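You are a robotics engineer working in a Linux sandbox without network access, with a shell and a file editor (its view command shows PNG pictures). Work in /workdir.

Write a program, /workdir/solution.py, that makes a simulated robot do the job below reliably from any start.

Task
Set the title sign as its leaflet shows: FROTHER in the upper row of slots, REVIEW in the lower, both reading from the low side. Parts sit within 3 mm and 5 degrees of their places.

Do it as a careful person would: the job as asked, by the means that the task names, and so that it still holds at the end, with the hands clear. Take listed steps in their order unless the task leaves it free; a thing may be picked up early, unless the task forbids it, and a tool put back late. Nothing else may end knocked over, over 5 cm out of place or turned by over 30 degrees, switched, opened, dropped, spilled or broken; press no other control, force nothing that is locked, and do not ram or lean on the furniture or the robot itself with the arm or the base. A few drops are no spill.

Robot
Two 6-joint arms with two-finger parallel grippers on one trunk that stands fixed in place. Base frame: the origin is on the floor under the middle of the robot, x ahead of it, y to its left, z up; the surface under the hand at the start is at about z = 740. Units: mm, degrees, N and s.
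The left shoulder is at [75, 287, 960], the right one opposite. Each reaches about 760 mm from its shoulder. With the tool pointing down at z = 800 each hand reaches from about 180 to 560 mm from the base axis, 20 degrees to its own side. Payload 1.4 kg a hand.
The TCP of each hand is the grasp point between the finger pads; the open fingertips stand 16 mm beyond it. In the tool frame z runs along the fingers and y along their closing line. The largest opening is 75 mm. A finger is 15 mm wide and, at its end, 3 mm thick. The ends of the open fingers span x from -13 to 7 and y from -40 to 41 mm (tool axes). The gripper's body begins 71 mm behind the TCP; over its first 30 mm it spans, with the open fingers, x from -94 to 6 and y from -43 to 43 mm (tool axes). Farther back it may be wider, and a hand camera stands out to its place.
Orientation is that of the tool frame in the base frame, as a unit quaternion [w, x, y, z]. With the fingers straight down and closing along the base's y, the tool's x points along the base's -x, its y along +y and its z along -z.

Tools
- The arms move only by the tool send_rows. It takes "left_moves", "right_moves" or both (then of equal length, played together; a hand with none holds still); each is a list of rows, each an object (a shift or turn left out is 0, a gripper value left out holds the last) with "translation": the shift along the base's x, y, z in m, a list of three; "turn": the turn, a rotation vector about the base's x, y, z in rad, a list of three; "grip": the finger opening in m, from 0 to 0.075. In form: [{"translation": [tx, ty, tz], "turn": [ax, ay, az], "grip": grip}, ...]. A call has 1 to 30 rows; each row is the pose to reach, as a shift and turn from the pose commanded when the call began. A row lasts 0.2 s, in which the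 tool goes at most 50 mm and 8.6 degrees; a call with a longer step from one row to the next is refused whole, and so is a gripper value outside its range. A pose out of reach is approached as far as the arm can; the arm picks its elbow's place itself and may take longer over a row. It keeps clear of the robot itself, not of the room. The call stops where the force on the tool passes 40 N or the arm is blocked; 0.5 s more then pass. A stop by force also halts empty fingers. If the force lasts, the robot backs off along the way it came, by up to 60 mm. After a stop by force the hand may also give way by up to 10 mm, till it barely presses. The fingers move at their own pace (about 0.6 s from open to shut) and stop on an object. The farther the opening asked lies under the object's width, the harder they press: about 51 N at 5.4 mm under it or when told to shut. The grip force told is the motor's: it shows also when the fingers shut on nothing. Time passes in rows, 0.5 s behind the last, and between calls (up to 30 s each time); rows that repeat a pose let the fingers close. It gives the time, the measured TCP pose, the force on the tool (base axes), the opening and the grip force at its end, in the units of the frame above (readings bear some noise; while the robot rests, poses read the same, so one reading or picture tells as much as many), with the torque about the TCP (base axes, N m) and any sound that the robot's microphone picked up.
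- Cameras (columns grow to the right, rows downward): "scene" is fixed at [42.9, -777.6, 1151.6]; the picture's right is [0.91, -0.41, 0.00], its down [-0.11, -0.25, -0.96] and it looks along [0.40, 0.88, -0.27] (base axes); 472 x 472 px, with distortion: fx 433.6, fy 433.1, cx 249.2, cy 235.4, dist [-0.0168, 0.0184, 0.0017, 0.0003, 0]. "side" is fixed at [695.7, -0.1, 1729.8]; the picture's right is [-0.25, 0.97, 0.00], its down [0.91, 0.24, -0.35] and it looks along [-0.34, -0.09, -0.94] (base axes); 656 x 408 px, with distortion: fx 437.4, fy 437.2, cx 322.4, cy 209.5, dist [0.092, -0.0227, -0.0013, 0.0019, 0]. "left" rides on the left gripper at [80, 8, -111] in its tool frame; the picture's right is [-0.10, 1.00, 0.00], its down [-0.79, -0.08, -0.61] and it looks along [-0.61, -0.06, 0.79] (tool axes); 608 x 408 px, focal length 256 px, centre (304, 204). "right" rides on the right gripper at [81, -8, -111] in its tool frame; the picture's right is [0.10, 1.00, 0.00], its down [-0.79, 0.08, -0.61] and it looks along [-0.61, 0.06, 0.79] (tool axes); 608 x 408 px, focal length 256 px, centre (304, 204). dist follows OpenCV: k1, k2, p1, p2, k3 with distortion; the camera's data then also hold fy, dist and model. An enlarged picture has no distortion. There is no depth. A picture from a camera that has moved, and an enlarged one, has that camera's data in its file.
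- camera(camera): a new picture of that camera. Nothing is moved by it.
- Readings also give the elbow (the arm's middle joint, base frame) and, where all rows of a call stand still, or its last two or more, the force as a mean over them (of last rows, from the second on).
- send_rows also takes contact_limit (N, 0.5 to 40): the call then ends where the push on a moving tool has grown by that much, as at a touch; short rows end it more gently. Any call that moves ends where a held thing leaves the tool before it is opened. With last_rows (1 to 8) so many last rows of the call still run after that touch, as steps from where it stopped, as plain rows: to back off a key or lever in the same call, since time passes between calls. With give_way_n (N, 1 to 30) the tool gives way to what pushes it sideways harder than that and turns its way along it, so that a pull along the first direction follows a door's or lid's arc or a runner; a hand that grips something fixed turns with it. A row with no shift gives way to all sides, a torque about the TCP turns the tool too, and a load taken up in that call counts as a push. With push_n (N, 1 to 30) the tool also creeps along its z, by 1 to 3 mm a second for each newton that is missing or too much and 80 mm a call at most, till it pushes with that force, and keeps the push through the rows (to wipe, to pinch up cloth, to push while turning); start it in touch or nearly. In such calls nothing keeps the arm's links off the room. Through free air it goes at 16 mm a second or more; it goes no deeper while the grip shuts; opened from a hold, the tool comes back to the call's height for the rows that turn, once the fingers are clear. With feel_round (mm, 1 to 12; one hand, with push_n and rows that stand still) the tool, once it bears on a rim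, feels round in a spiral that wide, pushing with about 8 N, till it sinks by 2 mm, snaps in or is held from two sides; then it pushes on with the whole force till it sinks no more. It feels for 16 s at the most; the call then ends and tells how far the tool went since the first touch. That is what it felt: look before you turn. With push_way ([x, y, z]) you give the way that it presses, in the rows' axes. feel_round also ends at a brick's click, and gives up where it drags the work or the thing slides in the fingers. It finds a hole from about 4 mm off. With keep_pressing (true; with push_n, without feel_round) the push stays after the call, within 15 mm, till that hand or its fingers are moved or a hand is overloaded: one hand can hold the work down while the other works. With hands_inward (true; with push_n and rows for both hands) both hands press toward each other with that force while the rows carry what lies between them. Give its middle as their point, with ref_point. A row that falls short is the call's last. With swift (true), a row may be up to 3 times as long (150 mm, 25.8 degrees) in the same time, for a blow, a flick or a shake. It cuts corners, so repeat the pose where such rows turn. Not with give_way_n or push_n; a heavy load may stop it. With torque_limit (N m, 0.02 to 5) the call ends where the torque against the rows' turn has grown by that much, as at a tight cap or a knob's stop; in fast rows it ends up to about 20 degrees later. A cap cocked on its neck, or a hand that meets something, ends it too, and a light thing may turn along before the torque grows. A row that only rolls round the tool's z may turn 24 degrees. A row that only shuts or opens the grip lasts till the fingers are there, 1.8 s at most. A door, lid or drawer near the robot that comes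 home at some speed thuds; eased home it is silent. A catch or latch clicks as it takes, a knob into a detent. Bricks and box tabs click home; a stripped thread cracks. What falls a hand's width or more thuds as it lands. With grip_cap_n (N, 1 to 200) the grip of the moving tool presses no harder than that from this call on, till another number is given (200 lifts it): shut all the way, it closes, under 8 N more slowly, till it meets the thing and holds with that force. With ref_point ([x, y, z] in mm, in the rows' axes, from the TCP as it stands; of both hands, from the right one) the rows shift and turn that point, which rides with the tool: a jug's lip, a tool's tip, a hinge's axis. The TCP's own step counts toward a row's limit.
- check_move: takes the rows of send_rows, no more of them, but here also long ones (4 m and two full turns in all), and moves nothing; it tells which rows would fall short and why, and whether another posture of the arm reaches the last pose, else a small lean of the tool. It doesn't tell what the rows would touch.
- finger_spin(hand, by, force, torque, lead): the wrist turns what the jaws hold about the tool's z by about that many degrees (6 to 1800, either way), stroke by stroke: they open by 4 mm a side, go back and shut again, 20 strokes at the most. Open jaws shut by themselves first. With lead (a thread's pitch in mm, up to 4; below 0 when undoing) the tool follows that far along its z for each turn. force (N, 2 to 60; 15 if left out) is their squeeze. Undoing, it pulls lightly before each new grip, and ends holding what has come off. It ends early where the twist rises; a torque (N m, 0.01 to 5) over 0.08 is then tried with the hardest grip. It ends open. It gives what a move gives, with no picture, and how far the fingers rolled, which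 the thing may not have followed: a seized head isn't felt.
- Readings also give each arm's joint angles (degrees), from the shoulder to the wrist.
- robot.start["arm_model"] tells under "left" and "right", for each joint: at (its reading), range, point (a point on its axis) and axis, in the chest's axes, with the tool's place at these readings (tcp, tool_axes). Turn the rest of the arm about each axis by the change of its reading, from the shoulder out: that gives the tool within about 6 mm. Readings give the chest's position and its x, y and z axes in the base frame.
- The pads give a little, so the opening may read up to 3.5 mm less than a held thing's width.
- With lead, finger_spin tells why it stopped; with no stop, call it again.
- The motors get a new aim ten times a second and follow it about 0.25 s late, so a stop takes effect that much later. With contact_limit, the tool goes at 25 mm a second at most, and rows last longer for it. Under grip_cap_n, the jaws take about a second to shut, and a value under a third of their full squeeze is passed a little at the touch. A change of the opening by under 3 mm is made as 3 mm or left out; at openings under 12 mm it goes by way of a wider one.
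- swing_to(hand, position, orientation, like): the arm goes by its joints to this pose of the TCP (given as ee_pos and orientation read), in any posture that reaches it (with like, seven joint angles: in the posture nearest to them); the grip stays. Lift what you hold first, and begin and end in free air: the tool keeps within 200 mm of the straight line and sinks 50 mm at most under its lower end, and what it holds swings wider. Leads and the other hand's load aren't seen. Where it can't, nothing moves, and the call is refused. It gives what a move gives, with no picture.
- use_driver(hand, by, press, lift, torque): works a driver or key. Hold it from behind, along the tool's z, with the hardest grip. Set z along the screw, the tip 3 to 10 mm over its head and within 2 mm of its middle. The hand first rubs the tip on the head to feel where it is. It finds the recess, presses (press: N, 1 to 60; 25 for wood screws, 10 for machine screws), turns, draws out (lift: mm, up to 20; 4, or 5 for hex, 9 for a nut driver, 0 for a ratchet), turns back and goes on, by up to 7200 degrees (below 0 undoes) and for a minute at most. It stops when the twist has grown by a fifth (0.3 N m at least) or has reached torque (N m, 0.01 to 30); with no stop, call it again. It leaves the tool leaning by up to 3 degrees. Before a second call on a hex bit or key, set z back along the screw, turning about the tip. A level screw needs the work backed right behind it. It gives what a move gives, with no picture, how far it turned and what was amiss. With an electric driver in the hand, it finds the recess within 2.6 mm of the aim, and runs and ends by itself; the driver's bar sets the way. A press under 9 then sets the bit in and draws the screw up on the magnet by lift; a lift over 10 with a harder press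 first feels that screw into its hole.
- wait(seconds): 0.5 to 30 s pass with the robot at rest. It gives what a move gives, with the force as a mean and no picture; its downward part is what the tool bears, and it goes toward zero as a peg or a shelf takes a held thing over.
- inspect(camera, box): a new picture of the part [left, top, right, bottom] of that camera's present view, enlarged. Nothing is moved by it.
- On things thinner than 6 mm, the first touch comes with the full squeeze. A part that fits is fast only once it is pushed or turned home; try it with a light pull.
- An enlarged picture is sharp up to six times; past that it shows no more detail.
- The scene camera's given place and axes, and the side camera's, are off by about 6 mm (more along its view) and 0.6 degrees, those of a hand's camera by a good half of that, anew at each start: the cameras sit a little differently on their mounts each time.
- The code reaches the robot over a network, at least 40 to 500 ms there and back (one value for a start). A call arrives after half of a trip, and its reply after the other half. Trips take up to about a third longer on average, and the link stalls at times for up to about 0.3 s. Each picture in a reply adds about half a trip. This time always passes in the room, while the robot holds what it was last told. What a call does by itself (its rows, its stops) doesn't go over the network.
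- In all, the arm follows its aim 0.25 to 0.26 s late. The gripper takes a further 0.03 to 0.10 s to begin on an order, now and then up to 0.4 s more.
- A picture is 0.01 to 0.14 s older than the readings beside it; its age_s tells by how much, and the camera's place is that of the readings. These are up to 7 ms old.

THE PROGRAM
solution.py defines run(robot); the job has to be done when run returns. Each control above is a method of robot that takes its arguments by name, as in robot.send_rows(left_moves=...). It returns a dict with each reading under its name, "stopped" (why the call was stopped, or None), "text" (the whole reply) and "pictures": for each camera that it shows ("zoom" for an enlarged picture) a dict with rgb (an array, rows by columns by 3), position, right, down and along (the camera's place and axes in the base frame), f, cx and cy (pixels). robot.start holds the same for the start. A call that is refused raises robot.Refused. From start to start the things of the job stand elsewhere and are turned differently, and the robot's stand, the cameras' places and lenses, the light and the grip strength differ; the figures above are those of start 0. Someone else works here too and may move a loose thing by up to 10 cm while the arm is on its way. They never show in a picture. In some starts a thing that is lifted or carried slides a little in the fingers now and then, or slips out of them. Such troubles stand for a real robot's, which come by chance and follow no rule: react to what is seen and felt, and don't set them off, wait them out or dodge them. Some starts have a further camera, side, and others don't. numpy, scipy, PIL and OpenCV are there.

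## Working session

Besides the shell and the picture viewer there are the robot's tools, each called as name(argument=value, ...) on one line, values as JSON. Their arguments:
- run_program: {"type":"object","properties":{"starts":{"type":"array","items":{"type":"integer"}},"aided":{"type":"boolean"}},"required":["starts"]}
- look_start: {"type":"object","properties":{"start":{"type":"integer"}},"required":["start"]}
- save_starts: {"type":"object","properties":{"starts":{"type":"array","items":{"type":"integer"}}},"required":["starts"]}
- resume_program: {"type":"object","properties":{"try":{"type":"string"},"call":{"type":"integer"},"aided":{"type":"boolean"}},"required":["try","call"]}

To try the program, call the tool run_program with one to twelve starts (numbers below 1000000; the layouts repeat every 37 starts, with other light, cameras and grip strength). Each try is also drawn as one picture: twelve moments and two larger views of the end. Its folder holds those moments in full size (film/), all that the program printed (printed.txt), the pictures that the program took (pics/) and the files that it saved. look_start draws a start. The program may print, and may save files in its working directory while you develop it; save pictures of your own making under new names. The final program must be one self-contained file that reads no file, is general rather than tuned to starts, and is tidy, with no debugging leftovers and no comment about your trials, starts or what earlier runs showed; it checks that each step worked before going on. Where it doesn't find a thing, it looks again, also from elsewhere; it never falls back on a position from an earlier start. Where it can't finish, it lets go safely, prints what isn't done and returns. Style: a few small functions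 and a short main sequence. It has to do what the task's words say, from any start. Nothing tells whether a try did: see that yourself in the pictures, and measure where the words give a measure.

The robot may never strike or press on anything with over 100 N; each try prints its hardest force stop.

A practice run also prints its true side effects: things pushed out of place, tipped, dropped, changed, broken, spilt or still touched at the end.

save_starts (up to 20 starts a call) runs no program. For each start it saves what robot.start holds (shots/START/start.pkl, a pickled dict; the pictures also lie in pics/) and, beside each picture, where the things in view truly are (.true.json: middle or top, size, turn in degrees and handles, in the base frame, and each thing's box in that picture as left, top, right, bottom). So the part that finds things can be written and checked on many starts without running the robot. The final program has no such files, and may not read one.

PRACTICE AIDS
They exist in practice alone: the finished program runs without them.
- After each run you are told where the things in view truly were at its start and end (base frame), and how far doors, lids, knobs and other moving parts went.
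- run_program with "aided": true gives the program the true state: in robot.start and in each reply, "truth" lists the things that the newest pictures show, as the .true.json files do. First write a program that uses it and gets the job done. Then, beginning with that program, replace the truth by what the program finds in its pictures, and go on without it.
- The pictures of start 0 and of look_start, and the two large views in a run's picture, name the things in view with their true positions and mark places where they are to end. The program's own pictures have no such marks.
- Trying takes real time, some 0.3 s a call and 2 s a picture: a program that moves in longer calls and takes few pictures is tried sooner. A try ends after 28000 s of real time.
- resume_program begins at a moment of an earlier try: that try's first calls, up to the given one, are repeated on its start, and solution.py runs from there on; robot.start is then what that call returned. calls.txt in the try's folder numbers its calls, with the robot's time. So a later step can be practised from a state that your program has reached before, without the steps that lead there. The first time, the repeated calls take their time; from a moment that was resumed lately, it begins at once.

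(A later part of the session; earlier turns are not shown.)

```bash
cd /workdir; ls; cat mk.sh; wc -l src/*; cat src/a_arm.py src/b_shapes.py src/c_sight.py
```

```text
__pycache__
bak
cache
cal.pkl
cal12.pkl
core.py
dev.py
fall.py
fing.pkl
kin.py
letters.pkl
lib0.py
lib7.py
mk.sh
mounts.pkl
o0
o1
pics
plot.py
rec.py
reg.pkl
replay.py
runs
sh.py
shots
solution.py
src
start0
t1.py
t10.py
t11.py
t12.py
t13.py
t14.py
t15.py
t16.py
t17.py
t18.py
t18b.py
t19.py
t2.py
t20.py
t21.py
t22.py
t23.py
t24.py
t25.py
t26.py
t27.py
t28.py
t29.py
t3.py
t30.py
t31.py
t32.py
t33.py
t34.py
t35.py
t36.py
t37.py
t38.py
t39.py
t4.py
t40.py
t41.py
t42.py
t43.py
t44.py
t45.py
t46.py
t47.py
t5.py
t6.py
t7.py
t8.py
t9.py
v
vis0.py
#!/bin/sh
# usage: mk.sh [dev parts]
cd /workdir/src && cat [a-z]_*.py "$@" > ../solution.py
  114 src/a_arm.py
  148 src/b_shapes.py
  148 src/c_sight.py
  164 src/d_arm.py
   13 src/dev_chk.py
   41 src/dev_common.py
   21 src/dev_dither.py
   31 src/dev_drop.py
   36 src/dev_ins.py
   18 src/dev_lag.py
   15 src/dev_stair.py
   59 src/dev_survey.py
   41 src/dev_survey2.py
   17 src/dev_try1.py
   89 src/e_survey.py
   63 src/f_room.py
  205 src/g_letters.py
  128 src/h_survey.py
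  133 src/i_plan.py
  316 src/j_work.py
   90 src/k_main.py
 1890 total
"""Sets the title sign: FROTHER in the upper row of slots, REVIEW in the lower.

Poses are 4 x 4 matrices in mm. A letter's frame has x along its reading direction, y toward its
back and z up from its sole; the sign base's frame is laid out the same way.
"""
import itertools
from collections import Counter

import cv2
import numpy as np
from numpy.linalg import inv, norm
from scipy import ndimage
from scipy.optimize import least_squares, linear_sum_assignment
from scipy.sparse import csr_array
from scipy.sparse.csgraph import dijkstra
from scipy.spatial import ConvexHull, KDTree
from scipy.spatial.transform import Rotation

TABLE = 740.0
CORNER, CELLS = np.array([60.0, -600.0]), (1200, 780)  # the map of the table: its origin, its size in mm (y, x)


class Trouble(Exception):
    """A step could not be done or did not work."""


# ---------------------------------------------------------------- poses

def shift(x=0.0, y=0.0, z=0.0):
    pose = np.eye(4)
    pose[:3, 3] = x, y, z
    return pose


def twist(six):
    """The pose of a shift (mm) and a rotation vector (rad)."""
    pose = shift(*six[:3])
    pose[:3, :3] = cv2.Rodrigues(np.array(six[3:], float))[0]
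    return pose


def untwist(pose):
    return np.r_[pose[:3, 3], Rotation.from_matrix(pose[:3, :3]).as_rotvec()]


def turn(x=0.0, y=0.0, z=0.0):
    return twist(np.radians([0, 0, 0, x, y, z]))


def standing(x, y, yaw):
    return shift(x, y, TABLE) @ turn(z=yaw)


def stands(pose):
    return pose[2, 2] > 0.98


def heading(pose):
    return np.degrees(np.arctan2(pose[1, 0], pose[0, 0]))


def apply(pose, points):
    return points @ np.swapaxes(pose[..., :3, :3], -1, -2) + pose[..., None, :3, 3]


def blend(a, b, parts):
    """The poses on the straight way from a (left out) to b."""
    step = untwist(inv(a) @ b)
    return [a @ twist(step * (i + 1) / parts) for i in range(parts)]


def pointing(position, azimuth, tilt):
    """A tool pose that points `tilt` degrees off straight down, toward `azimuth`."""
    return shift(*position) @ turn(z=azimuth) @ turn(y=180 - tilt)


# ---------------------------------------------------------------- kinematics
# Joints, in degrees: pan, shoulder, elbow bend, wrist pitch, wrist yaw, roll.

UPPER_ARM, FOREARM, WRIST, CRANK, SHOULDER_OUT = 264.0, 252.2, 74.0, 13.76, 20.0
WRIST_TO_TCP = np.array([44.0, 0.0, 166.3])
LOWEST = np.array([-120, -45, 0, -88, -88, -118])
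HIGHEST = np.array([120, 118, 150, 88, 88, 118])


def forward(shoulder, q):
    upper, fore, hand = np.radians(np.cumsum([q[1], q[2], q[3] + CRANK]))
    out, up = np.array([UPPER_ARM, FOREARM, WRIST]) @ [[np.sin(a), np.cos(a)] for a in (upper, fore, hand)]
    wrist = shift(*shoulder) @ turn(z=q[0]) @ shift(SHOULDER_OUT + out, 0, up)
    return wrist @ turn(y=np.degrees(hand)) @ turn(x=q[4]) @ turn(z=q[5]) @ shift(*WRIST_TO_TCP)


def inverse(shoulder, poses):
    """Joints for one pose or a stack of them; the elbow bend is negative out of reach."""
    axes = poses[..., :3, :3]
    x, y, z = np.moveaxis(poses[..., :3, 3] - axes @ WRIST_TO_TCP - shoulder, -1, 0)
    pan = np.arctan2(y, x)
    cos, sin = np.cos(pan)[..., None], np.sin(pan)[..., None]
    out, across = cos * axes[..., 0, :] + sin * axes[..., 1, :], cos * axes[..., 1, :] - sin * axes[..., 0, :]
    hand = np.arctan2(out[..., 2], axes[..., 2, 2]) % (2 * np.pi)
    r, h = np.hypot(x, y) - SHOULDER_OUT - WRIST * np.sin(hand), z - WRIST * np.cos(hand)
    cos_bend = (r * r + h * h - UPPER_ARM ** 2 - FOREARM ** 2) / (2 * UPPER_ARM * FOREARM)
    bend = np.arccos(np.clip(cos_bend, -1, 1))
    upper = np.arctan2(r, h) - np.arctan2(FOREARM * np.sin(bend), UPPER_ARM + FOREARM * np.cos(bend))
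    q = [pan, upper, bend - np.sqrt(2 * np.maximum(cos_bend - 1, 0)), hand - upper - bend - np.radians(CRANK),
         -np.arcsin(np.clip(across[..., 2], -1, 1)), np.arctan2(across[..., 0], across[..., 1])]
    return np.degrees(np.stack(q, -1))


def slack(q):
    """Degrees left before a joint's end, a straight elbow or a folded wrist."""
    keep_off = np.array([0, 0, 16, 0, 12, 0])
    return np.minimum(q - LOWEST - keep_off, HIGHEST - keep_off - q).min(-1)



# ---------------------------------------------------------------- shapes

def box(x0, x1, y0, y1, z0, z1):
    return np.array(list(itertools.product((x0, x1), (y0, y1), (z0, z1))), float)


class Shape:
    """A union of convex pieces, with points `spacing` apart along its sharp edges."""

    def __init__(self, pieces, spacing):
        self.pieces, self.corners = pieces, np.vstack(pieces)
        self.middle = (self.corners.min(0) + self.corners.max(0)) / 2
        self.radius = norm(self.corners - self.middle, axis=1).max()
        hulls = [ConvexHull(piece) for piece in pieces]
        faces = [np.unique(hull.equations.round(5) + 0.0, axis=0) for hull in hulls]
        self.planes = np.array([np.resize(f, (max(map(len, faces)), 4)) for f in faces], np.float32)
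        samples = []
        for hull in hulls:
            for (i, k), j in np.ndenumerate(hull.neighbors):
                one, other = hull.equations[[i, j], :3]
                if j > i and one @ other < 0.95:
                    a, b = hull.points[np.delete(hull.simplices[i], k)]
                    count = max(1, round(norm(b - a) / spacing))
                    samples += [(a + (b - a) * (n + 0.5) / count, (b - a) / norm(b - a), one, other)
                                for n in range(count)]
        points, ways, one, other = np.array(samples).transpose(1, 0, 2)
        cos = (one * other).sum(1, keepdims=True)
        outer = np.all([self.gap(points + 0.05 * a - 0.2 * (b - cos * a) / np.sqrt(1 - cos * cos)) > 0
                        for a, b in ((one, other), (other, one))], axis=0)
        self.points, self.ways, self.faces = points[outer], ways[outer], np.array([one[outer], other[outer]])
        self.creases = (cos[outer, 0] < 0.8) & (self.faces[..., 2].min(0) < 0.5)

    def facing(self, eye):
        """Points and directions of the contours and creases that are turned toward the eye."""
        one, other = ((eye - self.points) * self.faces).sum(2) > 0
        chosen = (one != other) | one & self.creases
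        return self.points[chosen], self.ways[chosen]

    def heights(self, points):
        heights = self.planes[..., :3].reshape(-1, 3) @ points.astype(np.float32).T
        return heights.reshape(*self.planes.shape[:2], -1) + self.planes[..., 3:]

    def gap(self, points):
        """How far each point lies outside (a lower bound; negative inside)."""
        return self.heights(points).max(1).min(0)

    def hides(self, points, eye):
        ways = (eye - points) / norm(eye - points, axis=1, keepdims=True)
        hidden = norm(np.cross(self.middle - points, ways), axis=1) < self.radius
        if hidden.any():
            near, far = self.heights((points + 0.4 * ways)[hidden]), self.heights(eye[None])
            part = near / (near - far + 1e-9)
            enter = np.where(near > 0, np.where(far > 0, 2, part), 0).max(1)
            hidden[hidden] = (enter < np.where((near <= 0) & (far > 0), part, 1).min(1)).any(0)
        return hidden


def letter_shapes():
    def stroke(*corners):
        return np.array([[x, y, FOOT_HEIGHT + z] for x, z in corners for y in (-6, 6)], float)

    def bar(x0, x1, z0, z1):
        return stroke((x0, z0), (x1, z0), (x1, z1), (x0, z1))

    def slant(top, bottom, width, height=46):
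        return stroke((top, height), (top + width, height), (bottom + width, 0), (bottom, 0))

    def bow(x, z, radius, first):
        angles = np.radians(np.arange(first, first + 181, 30))
        return [stroke(*[(x + r * np.cos(a), z + r * np.sin(a)) for a in pair for r in (radius, radius - 8)])
                for pair in zip(angles, angles[1:])]

    def mirrored(*strokes):
        return [s * [side, 1, 1] for s in strokes for side in (1, -1)]

    stem, sole = bar(-16, -8, 0, 46), bar(-8, 16, 0, 8)
    f = [stem, bar(-8, 16, 38, 46), bar(-8, 11, 19, 27)]
    p = [stem, bar(-8, 2.5, 38, 46), bar(-8, 2.5, 19, 27), *bow(2.5, 32.5, 13.5, -90)]
    glyphs = dict(F=f, E=f + [sole], P=p, R=p + [slant(-3, 7, 9, 21)], L=[stem, sole],
                  T=[bar(-16, 16, 38, 46), bar(-4, 4, 0, 38)], H=mirrored(stem) + [bar(-8, 8, 19, 27)],
                  I=[bar(-10, 10, 0, 8), bar(-4, 4, 8, 38), bar(-10, 10, 38, 46)],
                  O=bow(0, 30, 16, 0) + bow(0, 16, 16, 180) + mirrored(bar(8, 16, 16, 30)),
                  V=mirrored(slant(-16, -4.4, 8.8)), W=mirrored(slant(-17.5, -11, 6.6), slant(-3.3, -11, 6.6, 34)),
                  blank=[bar(-16, 16, 0, 46)], foot=[])
    return {name: Shape([FOOT] + strokes, 2.5) for name, strokes in glyphs.items()}


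def base_shape():
    def wall(x0, x1, y0, y1, top, bevels):
        crown = np.array([x0, x1, y0, y1]) + 0.9 * np.array(bevels)
        return np.vstack([box(x0, x1, y0, y1, top - SLOT_DEPTH, top - 0.9), box(*crown, top, top)])

    pieces = []
    for (word, y, top), (y0, y1) in zip(ROWS, ((5, 45), (-45, 5))):
        xs = [-156, *[slot_x(word, i) + half for i in range(len(word)) for half in (-18.2, 18.2)], 156]
        pieces += [box(-156, 156, y0, y1, 1.7, top - SLOT_DEPTH), wall(-156, 156, y0, y - 9.7, top, (0, 0, 0, -1)),
                   wall(-156, 156, y + 9.7, y1, top, (0, 0, 1, 0))]
        pieces += [wall(a, b, y0, y1, top, (a > -156, -1 * (b < 156), 0, 0)) for a, b in zip(xs[::2], xs[1::2])]
    return Shape(pieces, 5)


def slot_x(word, index):
    return 43 * (index - (len(word) - 1) / 2)


def slot(base, place):
    """The pose of a letter that sits in that place of the base."""
    word, y, top = ROWS[place[0]]
    return base.pose @ shift(slot_x(word, place[1]), y, top - SLOT_DEPTH)


def wanted(place):
    return ROWS[place[0]][0][place[1]]


def finger_shape(side):
    sections = [(-5.7, 5.6, 0.15, 2.7, 16), (-18, 6.2, 0.15, 5.4, 1), (-27.6, 6.6, 0.6, 7.2, -10),
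                (-36.8, 7.4, 1.1, 10.6, -20), (-45, 8, 1.4, 18.4, -35), (-66, 11, 2, 29, -71)]
    rings = [box(x0, x1, side * y0, side * y1, z, z) for x0, x1, y0, y1, z in sections]
    return Shape([np.vstack(pair) for pair in zip(rings, rings[1:])], 2)


ROWS = [("FROTHER", 25, 82), ("REVIEW", -27, 22)]  # word, y of its slots, height of its step
PLACES = [(row, index) for row, (word, _, _) in enumerate(ROWS) for index in range(len(word))]
SLOT_DEPTH, FOOT_HEIGHT, LETTER_HEIGHT = 12, 16, 62
FOOT = box(-17.5, 17.5, -9, 9, 0.3, FOOT_HEIGHT)
SHAPES = dict(letter_shapes(), base=base_shape(), left=finger_shape(1), right=finger_shape(-1),
              palm=Shape([box(-94, 12, -48, 48, -160, -71)], 10))


class Thing:
    def __init__(self, name, pose):
        self.name, self.shape, self.pose = name, SHAPES[name], pose


def corners(thing):
    return apply(thing.pose, thing.shape.corners)


def middle(thing):
    return apply(thing.pose, thing.shape.middle[None])[0]


def gripper(tool, opening):
    return [Thing("left", tool @ shift(y=opening / 2)), Thing("right", tool @ shift(y=-opening / 2)),
            Thing("palm", tool)]


# ---------------------------------------------------------------- fitting shapes to pictures

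class View:
    """A picture, where it was taken from, and the gripper's parts that stand in it."""

    def __init__(self, picture, pose, hand=()):
        self.rgb, self.pose, self.focal = picture["rgb"], pose, picture["f"]
        self.centre = np.array([picture["cx"], picture["cy"]]) - 0.5
        self.hand = [(part.name, inv(pose) @ part.pose) for part in hand]
        smooth = cv2.GaussianBlur(self.rgb.astype(np.float32), (0, 0), 0.8)
        light = 8 * (cv2.blur(smooth.mean(2), (21, 21))[..., None] + 20)
        self.slopes = [np.int16(5000 * cv2.Sobel(smooth, -1, *order) / light) for order in ((1, 0), (0, 1))]
        self.grain = np.median(norm(self.slopes[0][::4, ::4] / 5000, axis=2))

    def pixels(self, points):
        local = apply(inv(self.pose), points)
        return local[..., :2] / np.maximum(local[..., 2:], 1) * self.focal + self.centre

    def flatten(self, image, height, cell=1):
        """The image laid on the map of the table at that height (0 where it doesn't reach)."""
        lens = np.array([[self.focal, 0, self.centre[0]], [0, self.focal, self.centre[1]], [0, 0, 1]])
        plane = np.array([[cell, 0, CORNER[0]], [0, cell, CORNER[1]], [0, 0, TABLE + height], [0, 0, 1]])
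        x, y, depth = (np.arange(CELLS[1] // cell, dtype=np.float32) * a + np.arange(CELLS[0] // cell, dtype=np.float32)[:, None] * b + c
                       for a, b, c in (lens @ inv(self.pose)[:3] @ plane).astype(np.float32))
        depth = np.maximum(depth, 1e-3)
        return cv2.remap(image, x / depth, y / depth, cv2.INTER_LINEAR)

    def shows(self, points, others):
        pixels = self.pixels(points)
        shown = ((pixels > 2) & (pixels < np.array(self.rgb.shape[1::-1]) - 3)).all(1)
        for thing in [*others, *[Thing(name, self.pose @ pose) for name, pose in self.hand]]:
            if shown.any():
                into = inv(thing.pose)
                shown[shown] = ~thing.shape.hides(apply(into, points[shown]), (into @ self.pose)[:3, 3])
        return shown


def camera_pose(picture):
    u, _, v = np.linalg.svd(np.column_stack([picture["right"], picture["down"], picture["along"]]))
    pose = shift(*picture["position"])
    pose[:3, :3] = u @ v
    return pose


def sample(image, pixels):
    grid = pixels.astype(np.float32).reshape(len(pixels), -1, 2)
    values = cv2.remap(image, grid, None, cv2.INTER_LINEAR, borderMode=cv2.BORDER_REPLICATE)
    return values.reshape(*pixels.shape[:-1], *image.shape[2:])


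def outline(view, thing, others=()):
    """Points on the thing's visible edges, their pixels, and the edges' normals in the picture."""
    points, ways = thing.shape.facing((inv(thing.pose) @ view.pose)[:3, 3])
    points, ahead = apply(thing.pose, points), apply(thing.pose, points + ways)
    shown = view.shows(points, [thing] + [t for t in others if t is not thing])
    pixels = view.pixels(points[shown])
    ways = view.pixels(ahead[shown]) - pixels
    return points[shown], pixels, ways[:, ::-1] * [1, -1] / norm(ways, axis=1, keepdims=True)


def edges_across(view, pixels, normals, reach):
    """Offsets (px) and strengths (0 to 1) of the picture's edges along each normal."""
    steps, ways = np.arange(-reach - 1, reach + 2), normals[:, ::-1] * [1, -1]
    grid = (pixels[:, None] + steps[:, None] * normals[:, None])[:, :, None] + [[-1.5], [0], [1.5]] * ways[:, None, None]
    slope_x, slope_y = (sample(slope, grid).mean(2, np.float32) / 5000 for slope in view.slopes)
    across, along = (norm(slope_x * d[:, None, :1] + slope_y * d[:, None, 1:], axis=2) for d in (normals, ways))
    before, here, after = across[:, :-2], across[:, 1:-1], across[:, 2:]
    contrast = np.maximum(here - 1.5 * along[:, 1:-1] - view.grain, 0) * ((here > before) & (here >= after))
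    nudge = np.clip((before - after) / (2 * (before - 2 * here + after) - 1e-9), -0.5, 0.5)
    return steps[1:-1] + nudge, contrast / (contrast + 0.02)


def edge_terms(view, thing, others, pivot, reach):
    """For each outline point: nearby edges, and its motion (px) per twist of the thing about the pivot."""
    points, pixels, normals = outline(view, thing, others)
    if not len(points):
        return np.zeros((0, 2 * reach + 1)), np.zeros((0, 2 * reach + 1)), np.zeros((0, 6))
    local = apply(inv(view.pose), points)
    pull = np.c_[normals, -(normals * local[:, :2]).sum(1) / local[:, 2]] * view.focal / local[:, 2:]
    pull = pull @ (inv(pivot) @ view.pose)[:3, :3].T
    return *edges_across(view, pixels, normals, reach), np.c_[pull, np.cross(apply(inv(pivot), points), pull)]


class Fit:
    """Moves things rigidly together till their outlines lie on the pictures' edges; they stay unchanged.

    `spread` tells how far (mm, degrees) they may be off in the first one's frame. `move` is the
    motion found, `pose` the first one's new pose, and `support` the mean strength of the edges met.
    """

    def __init__(self, views, things, spread, reaches=(8, 5, 3), others=()):
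        prior = np.diag(np.r_[spread[:3], np.radians(spread[3:])] ** -2.0)
        self.move, self.pose = np.eye(4), things[0].pose
        others = [thing for thing in others if thing not in things]
        for reach in reaches:
            moved = [Thing(thing.name, self.move @ thing.pose) for thing in things]
            terms = [edge_terms(view, thing, moved + others, self.pose, reach) for view in views for thing in moved]
            offsets, strengths, motion = map(np.concatenate, zip(*terms))
            so_far, step = untwist(inv(things[0].pose) @ self.pose), np.zeros(6)
            for width in np.geomspace(reach / 2, max(reach / 5, 0.7), 6):
                weights = strengths * np.exp(-0.5 * ((offsets - (motion @ step)[:, None]) / width) ** 2)
                weights /= (weights.sum(1, keepdims=True) + 0.15) * (2 * width) ** 2
                self.certainty = motion.T * weights.sum(1) @ motion
                step = np.linalg.solve(self.certainty + prior, motion.T @ (weights * offsets).sum(1) - prior @ so_far)
            self.pose = self.pose @ twist(step)
            self.move = self.pose @ inv(things[0].pose)
        met = (strengths * np.exp(-0.5 * (offsets - (motion @ step)[:, None]) ** 2)).max(1)
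        self.count, self.support = len(met), met.sum() / (len(met) + 10)


def edge_maps(rgb, shrink):
    """Reduced maps, one for each of eight directions, that stand out where the picture has such edges."""
    small = cv2.resize(np.log(rgb + np.float32(20)), None, fx=1 / shrink, fy=1 / shrink, interpolation=cv2.INTER_AREA)
    slope_x, slope_y = cv2.Sobel(small, -1, 1, 0) / 8, cv2.Sobel(small, -1, 0, 1) / 8
    maps = []
    for angle in np.arange(8, dtype=np.float32) * np.float32(np.pi / 8):
        across, along = (norm(slope_x * np.cos(a) + slope_y * np.sin(a), axis=2) for a in (angle, angle + np.pi / 2))
        contrast = np.maximum(across - 1.5 * along, 0)
        strength = contrast / (contrast + 0.03)
        maps.append(cv2.GaussianBlur(strength, (0, 0), 0.8) - cv2.GaussianBlur(strength, (0, 0), 5))
    return np.array(maps)


def direction_bins(normals):
    return np.round(np.arctan2(normals[:, 1], normals[:, 0]) * 8 / np.pi).astype(int) % 8


def rough_moves(views, things, degrees):
    """Motions of the things that may make up for a camera aimed that far off, the likeliest first."""
    camera, shrink = views[0].pose, max(2, round(views[0].focal / 170))
    span = int(views[0].focal * np.radians(degrees) / shrink)
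    maps = [np.pad(edge_maps(view.rgb, shrink), ((0, 0), (span, span + 1), (span, span + 1))) for view in views]
    ray = (inv(camera) @ things[0].pose)[:3, 3]
    ray, found = ray / norm(ray), []
    for roll, depth in itertools.product(np.radians(degrees) * np.linspace(-0.5, 0.5, 5), (-12, 0, 12)):
        change = twist(np.r_[depth * ray, roll * ray])
        moved = [Thing(thing.name, camera @ change @ inv(camera) @ thing.pose) for thing in things]
        votes = np.zeros((2 * span + 1, 2 * span + 1), np.float32)
        for (view, edges), thing in itertools.product(zip(views, maps), moved):
            _, pixels, normals = outline(view, thing)
            for (x, y), direction in zip(((pixels + 0.5) / shrink).astype(int), direction_bins(normals)):
                votes += edges[direction, y:y + 2 * span + 1, x:x + 2 * span + 1]
        y, x = np.unravel_index(votes.argmax(), votes.shape)
        aim = ray + np.array([x - span, y - span, 0]) * shrink * ray[2] / views[0].focal
        found.append((votes.max(), camera @ twist(np.r_[0, 0, 0, np.cross(ray, aim / norm(aim))]) @ change @ inv(camera)))
    return [move for _, move in sorted(found, key=lambda pair: -pair[0])]
```

```bash
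cd /workdir; cat src/d_arm.py src/e_survey.py src/f_room.py
```

```text
# ---------------------------------------------------------------- the arms

# A sway that dies out leaves each joint in the middle of its friction and play; NOD sways only up and down.
SWAY, NOD = np.array([0.6, 0.9, 0.3, 0.4, 0.4, 0.4]), np.array([0, 0.9, 0.3, 0.4, 0, 0])
DYING = (-1.5, 1.25, -1, 0.75, -0.5, 0.25, 0)
PICTURE = np.array([608, 408])
TRAVEL = 975  # height of the TCP at which a hanging letter clears the full sign


class Arm:
    """An arm with its camera. Poses are true ones as far as `calibrate` has found the arm's errors."""

    def __init__(self, robot, name):
        self.robot, self.name, self.side = robot, name, 1 if name == "left" else -1
        self.shoulder = np.array([60.0, 300.0 * self.side, 0.0]) + robot.start["chest position"]
        self.errors = np.zeros(12)  # joint offsets, shift of the shoulder, turn of the camera about the TCP
        self.drift = np.eye(4)  # what a close look has shown to be left of them at this posture
        self.knows_fingers, self.tint = False, None
        self.held, self.hold = None, None  # the letter in the hand, and the tool's pose in its frame
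        self.target, self.shunned = None, []  # where the tool was last sent, and where that went wrong
        self.upset = False
        self.read(robot.start)
        self.aim = self.joints
        self.full = robot.start["pictures"][name]
        self.mount = inv(forward(self.shoulder, self.joints)) @ camera_pose(self.full)
        self.rest = inverse(self.shoulder, pointing([380, 360 * self.side, 1090], 10 * self.side, 40))

    def read(self, reply):
        angles = np.delete(reply[self.name + "_joint angles"], 2) - [0, 0, CRANK, 0, 90, 0]
        self.joints = angles * [-self.side, 1, 1, 1, -self.side, -self.side]
        self.opening = reply[self.name + "_gripper_width"]

    def pose_at(self, joints, errors=None):
        errors = self.errors if errors is None else errors
        return self.drift @ forward(self.shoulder + errors[6:9], joints + errors[:6])

    def camera_at(self, joints, errors=None):
        errors = self.errors if errors is None else errors
        return self.pose_at(joints, errors) @ turn(*errors[9:]) @ self.mount

    @property
    def pose(self):
        return self.pose_at(self.joints)

    def solve(self, poses):
        return inverse(self.shoulder + self.errors[6:9], inv(self.drift) @ poses) - self.errors[:6]

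    def slack(self, poses):
        return slack(self.solve(poses))

    def spaced(self, path, start, step):
        """The path with joint positions added, so that the tool moves `step` mm and 7 degrees at most between them."""
        aims = []
        for a, b in zip([start, *path], path):
            fine = [forward(self.shoulder, a + (b - a) * part) for part in np.linspace(0, 1, 9)]
            moves = np.array([untwist(inv(p) @ q) for p, q in zip(fine, fine[1:])])
            count = int(8 * max(norm(moves[:, :3], axis=1).max() / step, norm(moves[:, 3:], axis=1).max() / 0.13)) + 1
            aims += [a + (b - a) * (i + 1) / count for i in range(count)]
        return aims

    def rows(self, aims, grip):
        start = forward(self.shoulder, self.aim)
        return [dict(translation=list((pose - start)[:3, 3] / 1000), turn=list(untwist(pose @ inv(start))[3:]),
                     **({} if grip is None else dict(grip=grip / 1000)))
                for pose in (forward(self.shoulder, aim) for aim in aims)]

    def shun(self):
        """Notes that the arm's last errand went wrong."""
        if self.target is not None:
            self.shunned.append(self.target)
        self.target, self.upset = None, True

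    def regain(self):
        """After a stop the commanded pose is unknown, so lift the hand and command a known one."""
        self.lift()
        pose = forward(self.shoulder, self.aim)
        x, y, z, w = Rotation.from_matrix(pose[:3, :3]).as_quat()
        self.read(self.robot.swing_to(hand=self.name, position=list(pose[:3, 3]), orientation=[w, x, y, z]))
        self.upset = False

    def drive(self, path, grip=None):
        play({self: self.spaced(path + path[-1:], self.aim, 42)}, grip)

    def line(self, start, goal, step):
        """Joint positions along a straight way, `step` mm apart."""
        path = self.solve(np.array(blend(start, goal, int(distance(start, goal) / step) + 1)))
        if slack(path).min() < -9:
            raise Trouble(f"the {self.name} arm can't reach")
        return list(path)

    def glide(self, goal, step=12, sway=None, by=None):
        """Moves straight to the goal, after settling at the pose `by` if there is one."""
        start, path = self.pose_at(self.aim), []
        if by is not None:
            start, path = by, settled(self.line(start, by, 15), SWAY)
        self.drive(settled(path + self.line(start, goal, step), sway))

    def grip(self, opening):
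        self.drive([self.aim], min(opening, 75))

    def above(self, pose, height):
        """The pose raised by `height`, and leant outward as far as it takes to stay in reach."""
        out = pose[:3, 3] - self.shoulder
        axis = np.array([out[1], -out[0], 0]) / norm(out[:2])
        poses = np.array([shift(*pose[:3, 3] + [0, 0, height]) @ turn(*lean * axis) @ shift(*-pose[:3, 3]) @ pose
                          for lean in range(0, 41, 2)])
        return poses[np.minimum(self.slack(poses), 1).argmax()]

    def column(self, pose, height, level=TRAVEL):
        """Joint positions on the way down from that level to `height` over the pose."""
        return [self.solve(self.above(pose, h)) for h in [*np.arange(level - pose[2, 3], height + 15, -40), height]]

    def way_up(self):
        path = self.column(self.pose, 20)[::-1] if self.pose[2, 3] < TRAVEL - 25 else [self.aim]
        self.drift = np.eye(4)
        return path

    def travel(self, pose, height, grip=None):
        self.target = pose
        self.drive(settled(self.way_up() + self.column(pose, height), SWAY), grip)

    def lift(self):
        self.drive(self.way_up())

    def park(self):
        self.target = None
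        if abs(self.joints - self.rest).max() > 5:
            self.drive(self.way_up() + [self.rest])

    def look(self, points=None, area=None):
        """An enlarged view of the points, or of an area of the full picture."""
        camera = self.camera_at(self.joints)
        if area is None:
            local = apply(inv(camera), points)
            pixels = local[:, :2] / np.maximum(local[:, 2:], 20) * self.full["f"] + PICTURE / 2
            size = PICTURE * np.clip((np.ptp(pixels, axis=0) / PICTURE).max() + 0.06, 0.25, 1)
            corner = np.clip((pixels.min(0) + pixels.max(0) - size) / 2, 0, PICTURE - size)
            area = [*corner, *corner + size]
        picture = self.robot.inspect(camera=self.name, box=[int(n) for n in area])["pictures"]["zoom"]
        return View(picture, camera, gripper(camera @ inv(self.mount), self.opening))


def play(paths, grip=None):
    """Moves one arm, or both in step, through joint positions."""
    arms = list(paths)
    for first in range(0, len(paths[arms[0]]), 30):
        parts = {arm: path[first:first + 30] for arm, path in paths.items()}
        reply = arms[0].robot.send_rows(**{arm.name + "_moves": arm.rows(parts[arm], grip) for arm in arms})
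        fault = reply["stopped"] or "out of reach" in reply["text"] and "out of reach"
        for arm in arms:
            arm.read(reply)
            arm.aim = arm.joints if fault else parts[arm][-1]
        if fault:
            raise Trouble(f"a move ended early: {fault}")


def settled(path, sway):
    return path if sway is None else path + [path[-1] + part * sway for part in DYING]


def distance(a, b):
    return norm((a - b)[:3, 3])


# ---------------------------------------------------------------- finding the base, calibrating the arms

def base_guesses(views, cell=3, span=60):
    """Poses at which the base's level edges match the pictures of one camera, the likeliest first."""
    levels, maps = np.array([0, ROWS[1][2], ROWS[0][2]]), []
    for level in levels:
        cover = sum(view.flatten(np.ones(view.rgb.shape[:2], np.float32), level) for view in views)
        flat = sum(view.flatten(view.rgb.astype(np.float32), level) for view in views) / (cover[..., None] + 1e-3)
        inside = cv2.erode(cv2.resize(np.minimum(cover, 1), None, fx=1 / cell, fy=1 / cell), np.ones((5, 5)))
        maps.append(np.pad(edge_maps(flat, cell) * inside, ((0, 0), (span, span), (span, span))))
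    shape, (rows, columns), found = SHAPES["base"], np.array(CELLS) // cell, []
    for yaw in np.arange(0, 360, 2):
        eye = (inv(standing(550, 0, yaw)) @ views[0].pose)[:3, 3]
        points, ways = (a[::2] for a in shape.facing(eye))
        off = abs(points[:, 2:] - levels)
        keep = (off.min(1) < 0.5) & ~shape.hides(points, eye)
        spots = np.round(apply(turn(z=yaw), points[keep])[:, :2] / cell).astype(int) + span
        votes = np.zeros((rows, columns), np.float32)
        for level, direction, (x, y) in zip(off[keep].argmin(1), direction_bins(apply(turn(z=yaw + 90), ways[keep])), spots):
            votes += maps[level][direction, y:y + rows, x:x + columns]
        y, x = np.unravel_index(votes.argmax(), votes.shape)
        found.append((votes.max(), standing(*CORNER + cell * np.array([x, y]) + 1, yaw)))
    return [pose for _, pose in sorted(found, key=lambda pair: -pair[0])]


def best(fits):
    return max(fits, key=lambda fit: fit.support * fit.count ** 0.5)


def upright(pose):
    return standing(*pose[:2, 3], heading(pose))


def find_base(views):
    fit = best(Fit(views, [Thing("base", pose)], [8, 8, 6, 0.5, 0.5, 3], (12, 7, 4, 3))
               for pose in base_guesses(views)[:16])
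    if fit.support < 0.3:
        raise Trouble("the sign base is not to be seen")
    return fit


class Stop:
    """The views that an arm took from one posture."""

    def __init__(self, arm, views):
        self.arm, self.joints, self.views = arm, arm.joints, views

    def put(self, camera):
        for view in self.views:
            view.pose = camera


def calibrate(arm, stops, things, rough=False):
    """Fits the arm's errors so that its camera sees the things where they stand."""
    anchor, sightings = things[0].pose, []
    for stop in stops:
        stop.put(arm.camera_at(stop.joints))
        if rough:
            fit = best(Fit(stop.views, [Thing("base", move @ anchor)], [20, 20, 20, 4, 4, 4])
                       for move in rough_moves(stop.views, things, 10)[:4])
        else:
            fit = Fit(stop.views, things, [5, 5, 5, 1, 1, 1], (10, 6, 4, 3))
        if fit.support > 0.45 and fit.count > 200:
            doubt = inv(fit.certainty + 1e-6 * np.eye(6)) + np.diag([1.5, 1.5, 1.5, 0.004, 0.004, 0.004]) ** 2
            sightings.append((stop.joints, inv(stop.views[0].pose) @ fit.pose, np.linalg.cholesky(inv(doubt)).T))
    if len(sightings) < 3:
        raise Trouble(f"the {arm.name} camera doesn't find the sign base")
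    usual = np.array([1, 1.2, 1, 3, 3, 3, 20, 15, 4, 0.3, 0.3, 0.3])

    def misfit(scaled):
        return np.concatenate([weigh @ untwist(inv(anchor) @ arm.camera_at(joints, scaled * usual) @ seen)
                               for joints, seen, weigh in sightings] + [scaled])

    start = least_squares(misfit, arm.errors / usual, loss="soft_l1").x
    arm.errors = least_squares(misfit, start, loss="cauchy", f_scale=2).x * usual
    for stop in stops:
        stop.put(arm.camera_at(stop.joints))


def find_fingers(arm, view):
    """Corrects the camera's place on the hand by where it sees the open fingers."""
    tool, view.hand = view.pose @ inv(arm.mount), []
    hands = [gripper(tool @ shift(x, y, z), arm.opening) for x in (-4, 4) for y in (-4, 0, 4) for z in (-6, 2)]
    fit = best(Fit([view], hand[:2], [3, 3, 4, 0.3, 0.3, 0.3], (20, 12, 7, 4, 3), hand) for hand in hands)
    if fit.support > 0.38:
        arm.mount = inv(fit.pose @ shift(y=-arm.opening / 2)) @ view.pose
    return fit.support > 0.38


# ---------------------------------------------------------------- room for the hand

def skin(corners, spacing):
    """Points all over the faces of a block given by eight corners in the order of box()."""
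    cube = corners.reshape(2, 2, 2, 3)
    counts = [int(np.ceil(norm(np.diff(cube, axis=a), axis=-1).max() / spacing)) + 1 for a in range(3)]
    parts = np.stack(np.meshgrid(*[np.linspace(0, 1, n) for n in counts], indexing="ij"), -1).reshape(-1, 3)
    parts = parts[((parts == 0) | (parts == 1)).any(1)]
    return np.einsum("ni,nj,nk,ijkc->nc", *np.stack([1 - parts.T, parts.T], -1), cube)


FINGER_SKIN = np.vstack([skin(np.stack([piece[:8:2], piece[8::2]], 1), 5) for piece in SHAPES["left"].pieces])
BODY_SKIN = np.vstack([skin(block, 11) for block in (
    box(-98, 16, -52, 52, -104, -68), box(-80, -8, -36, 36, -230, -104), box(-12, 80, -12, 12, -138, -116),
    apply(shift(88, 0, -121) @ turn(y=-37), box(-16, 16, -25, 25, -16, 16)))])
LETTER_SKIN = skin(box(-18, 18, -9, 9, 0, LETTER_HEIGHT), 9)
STAND_FRONT, STAND_HEIGHT = 175, 145  # the robot keeps its hands out of this block


def hand_skin(opening):
    finger = FINGER_SKIN + [0, min(opening, 75) / 2, 0]
    return np.vstack([finger, finger * [1, -1, 1], BODY_SKIN])


def height_map(things):
    heights = np.zeros(CELLS, np.uint8)
    blocks = [(thing.pose, block) for thing in things for block in outer_blocks(thing)]
    for corners in sorted((apply(*block) for block in blocks), key=lambda corners: corners[:, 2].max()):
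        shadow = cv2.convexHull(np.round(corners[:, :2] - CORNER).astype(np.int32))
        cv2.fillConvexPoly(heights, shadow, int(corners[:, 2].max() - TABLE))
    return heights


def outer_blocks(thing):
    if thing.name == "base":
        return [box(-156, 156, -45, 5, 0, 22), box(-156, 156, 5, 45, 0, 82)]
    in_slot = thing.pose[2, 3] > TABLE + 8 and stands(thing.pose)
    half = 11 if in_slot else thing.shape.corners[:, 0].max()  # the slots leave room for a finger
    return [FOOT, box(-half, half, -6, 6, 0, LETTER_HEIGHT)]


def cells(points):
    x, y = np.moveaxis(np.clip(np.round(points[..., :2] - CORNER), 0, np.array(CELLS[::-1]) - 1).astype(int), -1, 0)
    return y, x


class Room:
    """Tells how much room points have when they come straight down to their places."""
    MARGINS = (0, 1, 2, 4, 7, 10)

    def __init__(self, heights):
        heights = np.where(heights > 0, heights, np.int16(-5))  # the fingertips may brush the table
        self.maps = [cv2.dilate(heights, cv2.getStructuringElement(cv2.MORPH_ELLIPSE, (2 * m + 1,) * 2))
                     for m in self.MARGINS]

    def around(self, poses, points):
        """The widest margin (mm) that the points keep at each pose; -1 where they collide."""
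        placed = apply(poses, points)
        under = cells(placed)
        free = [(placed[..., 2] - TABLE - m > heights[under]).all(-1) for m, heights in zip(self.MARGINS, self.maps)]
        return np.array([-1, *self.MARGINS])[np.sum(free, 0)]
```

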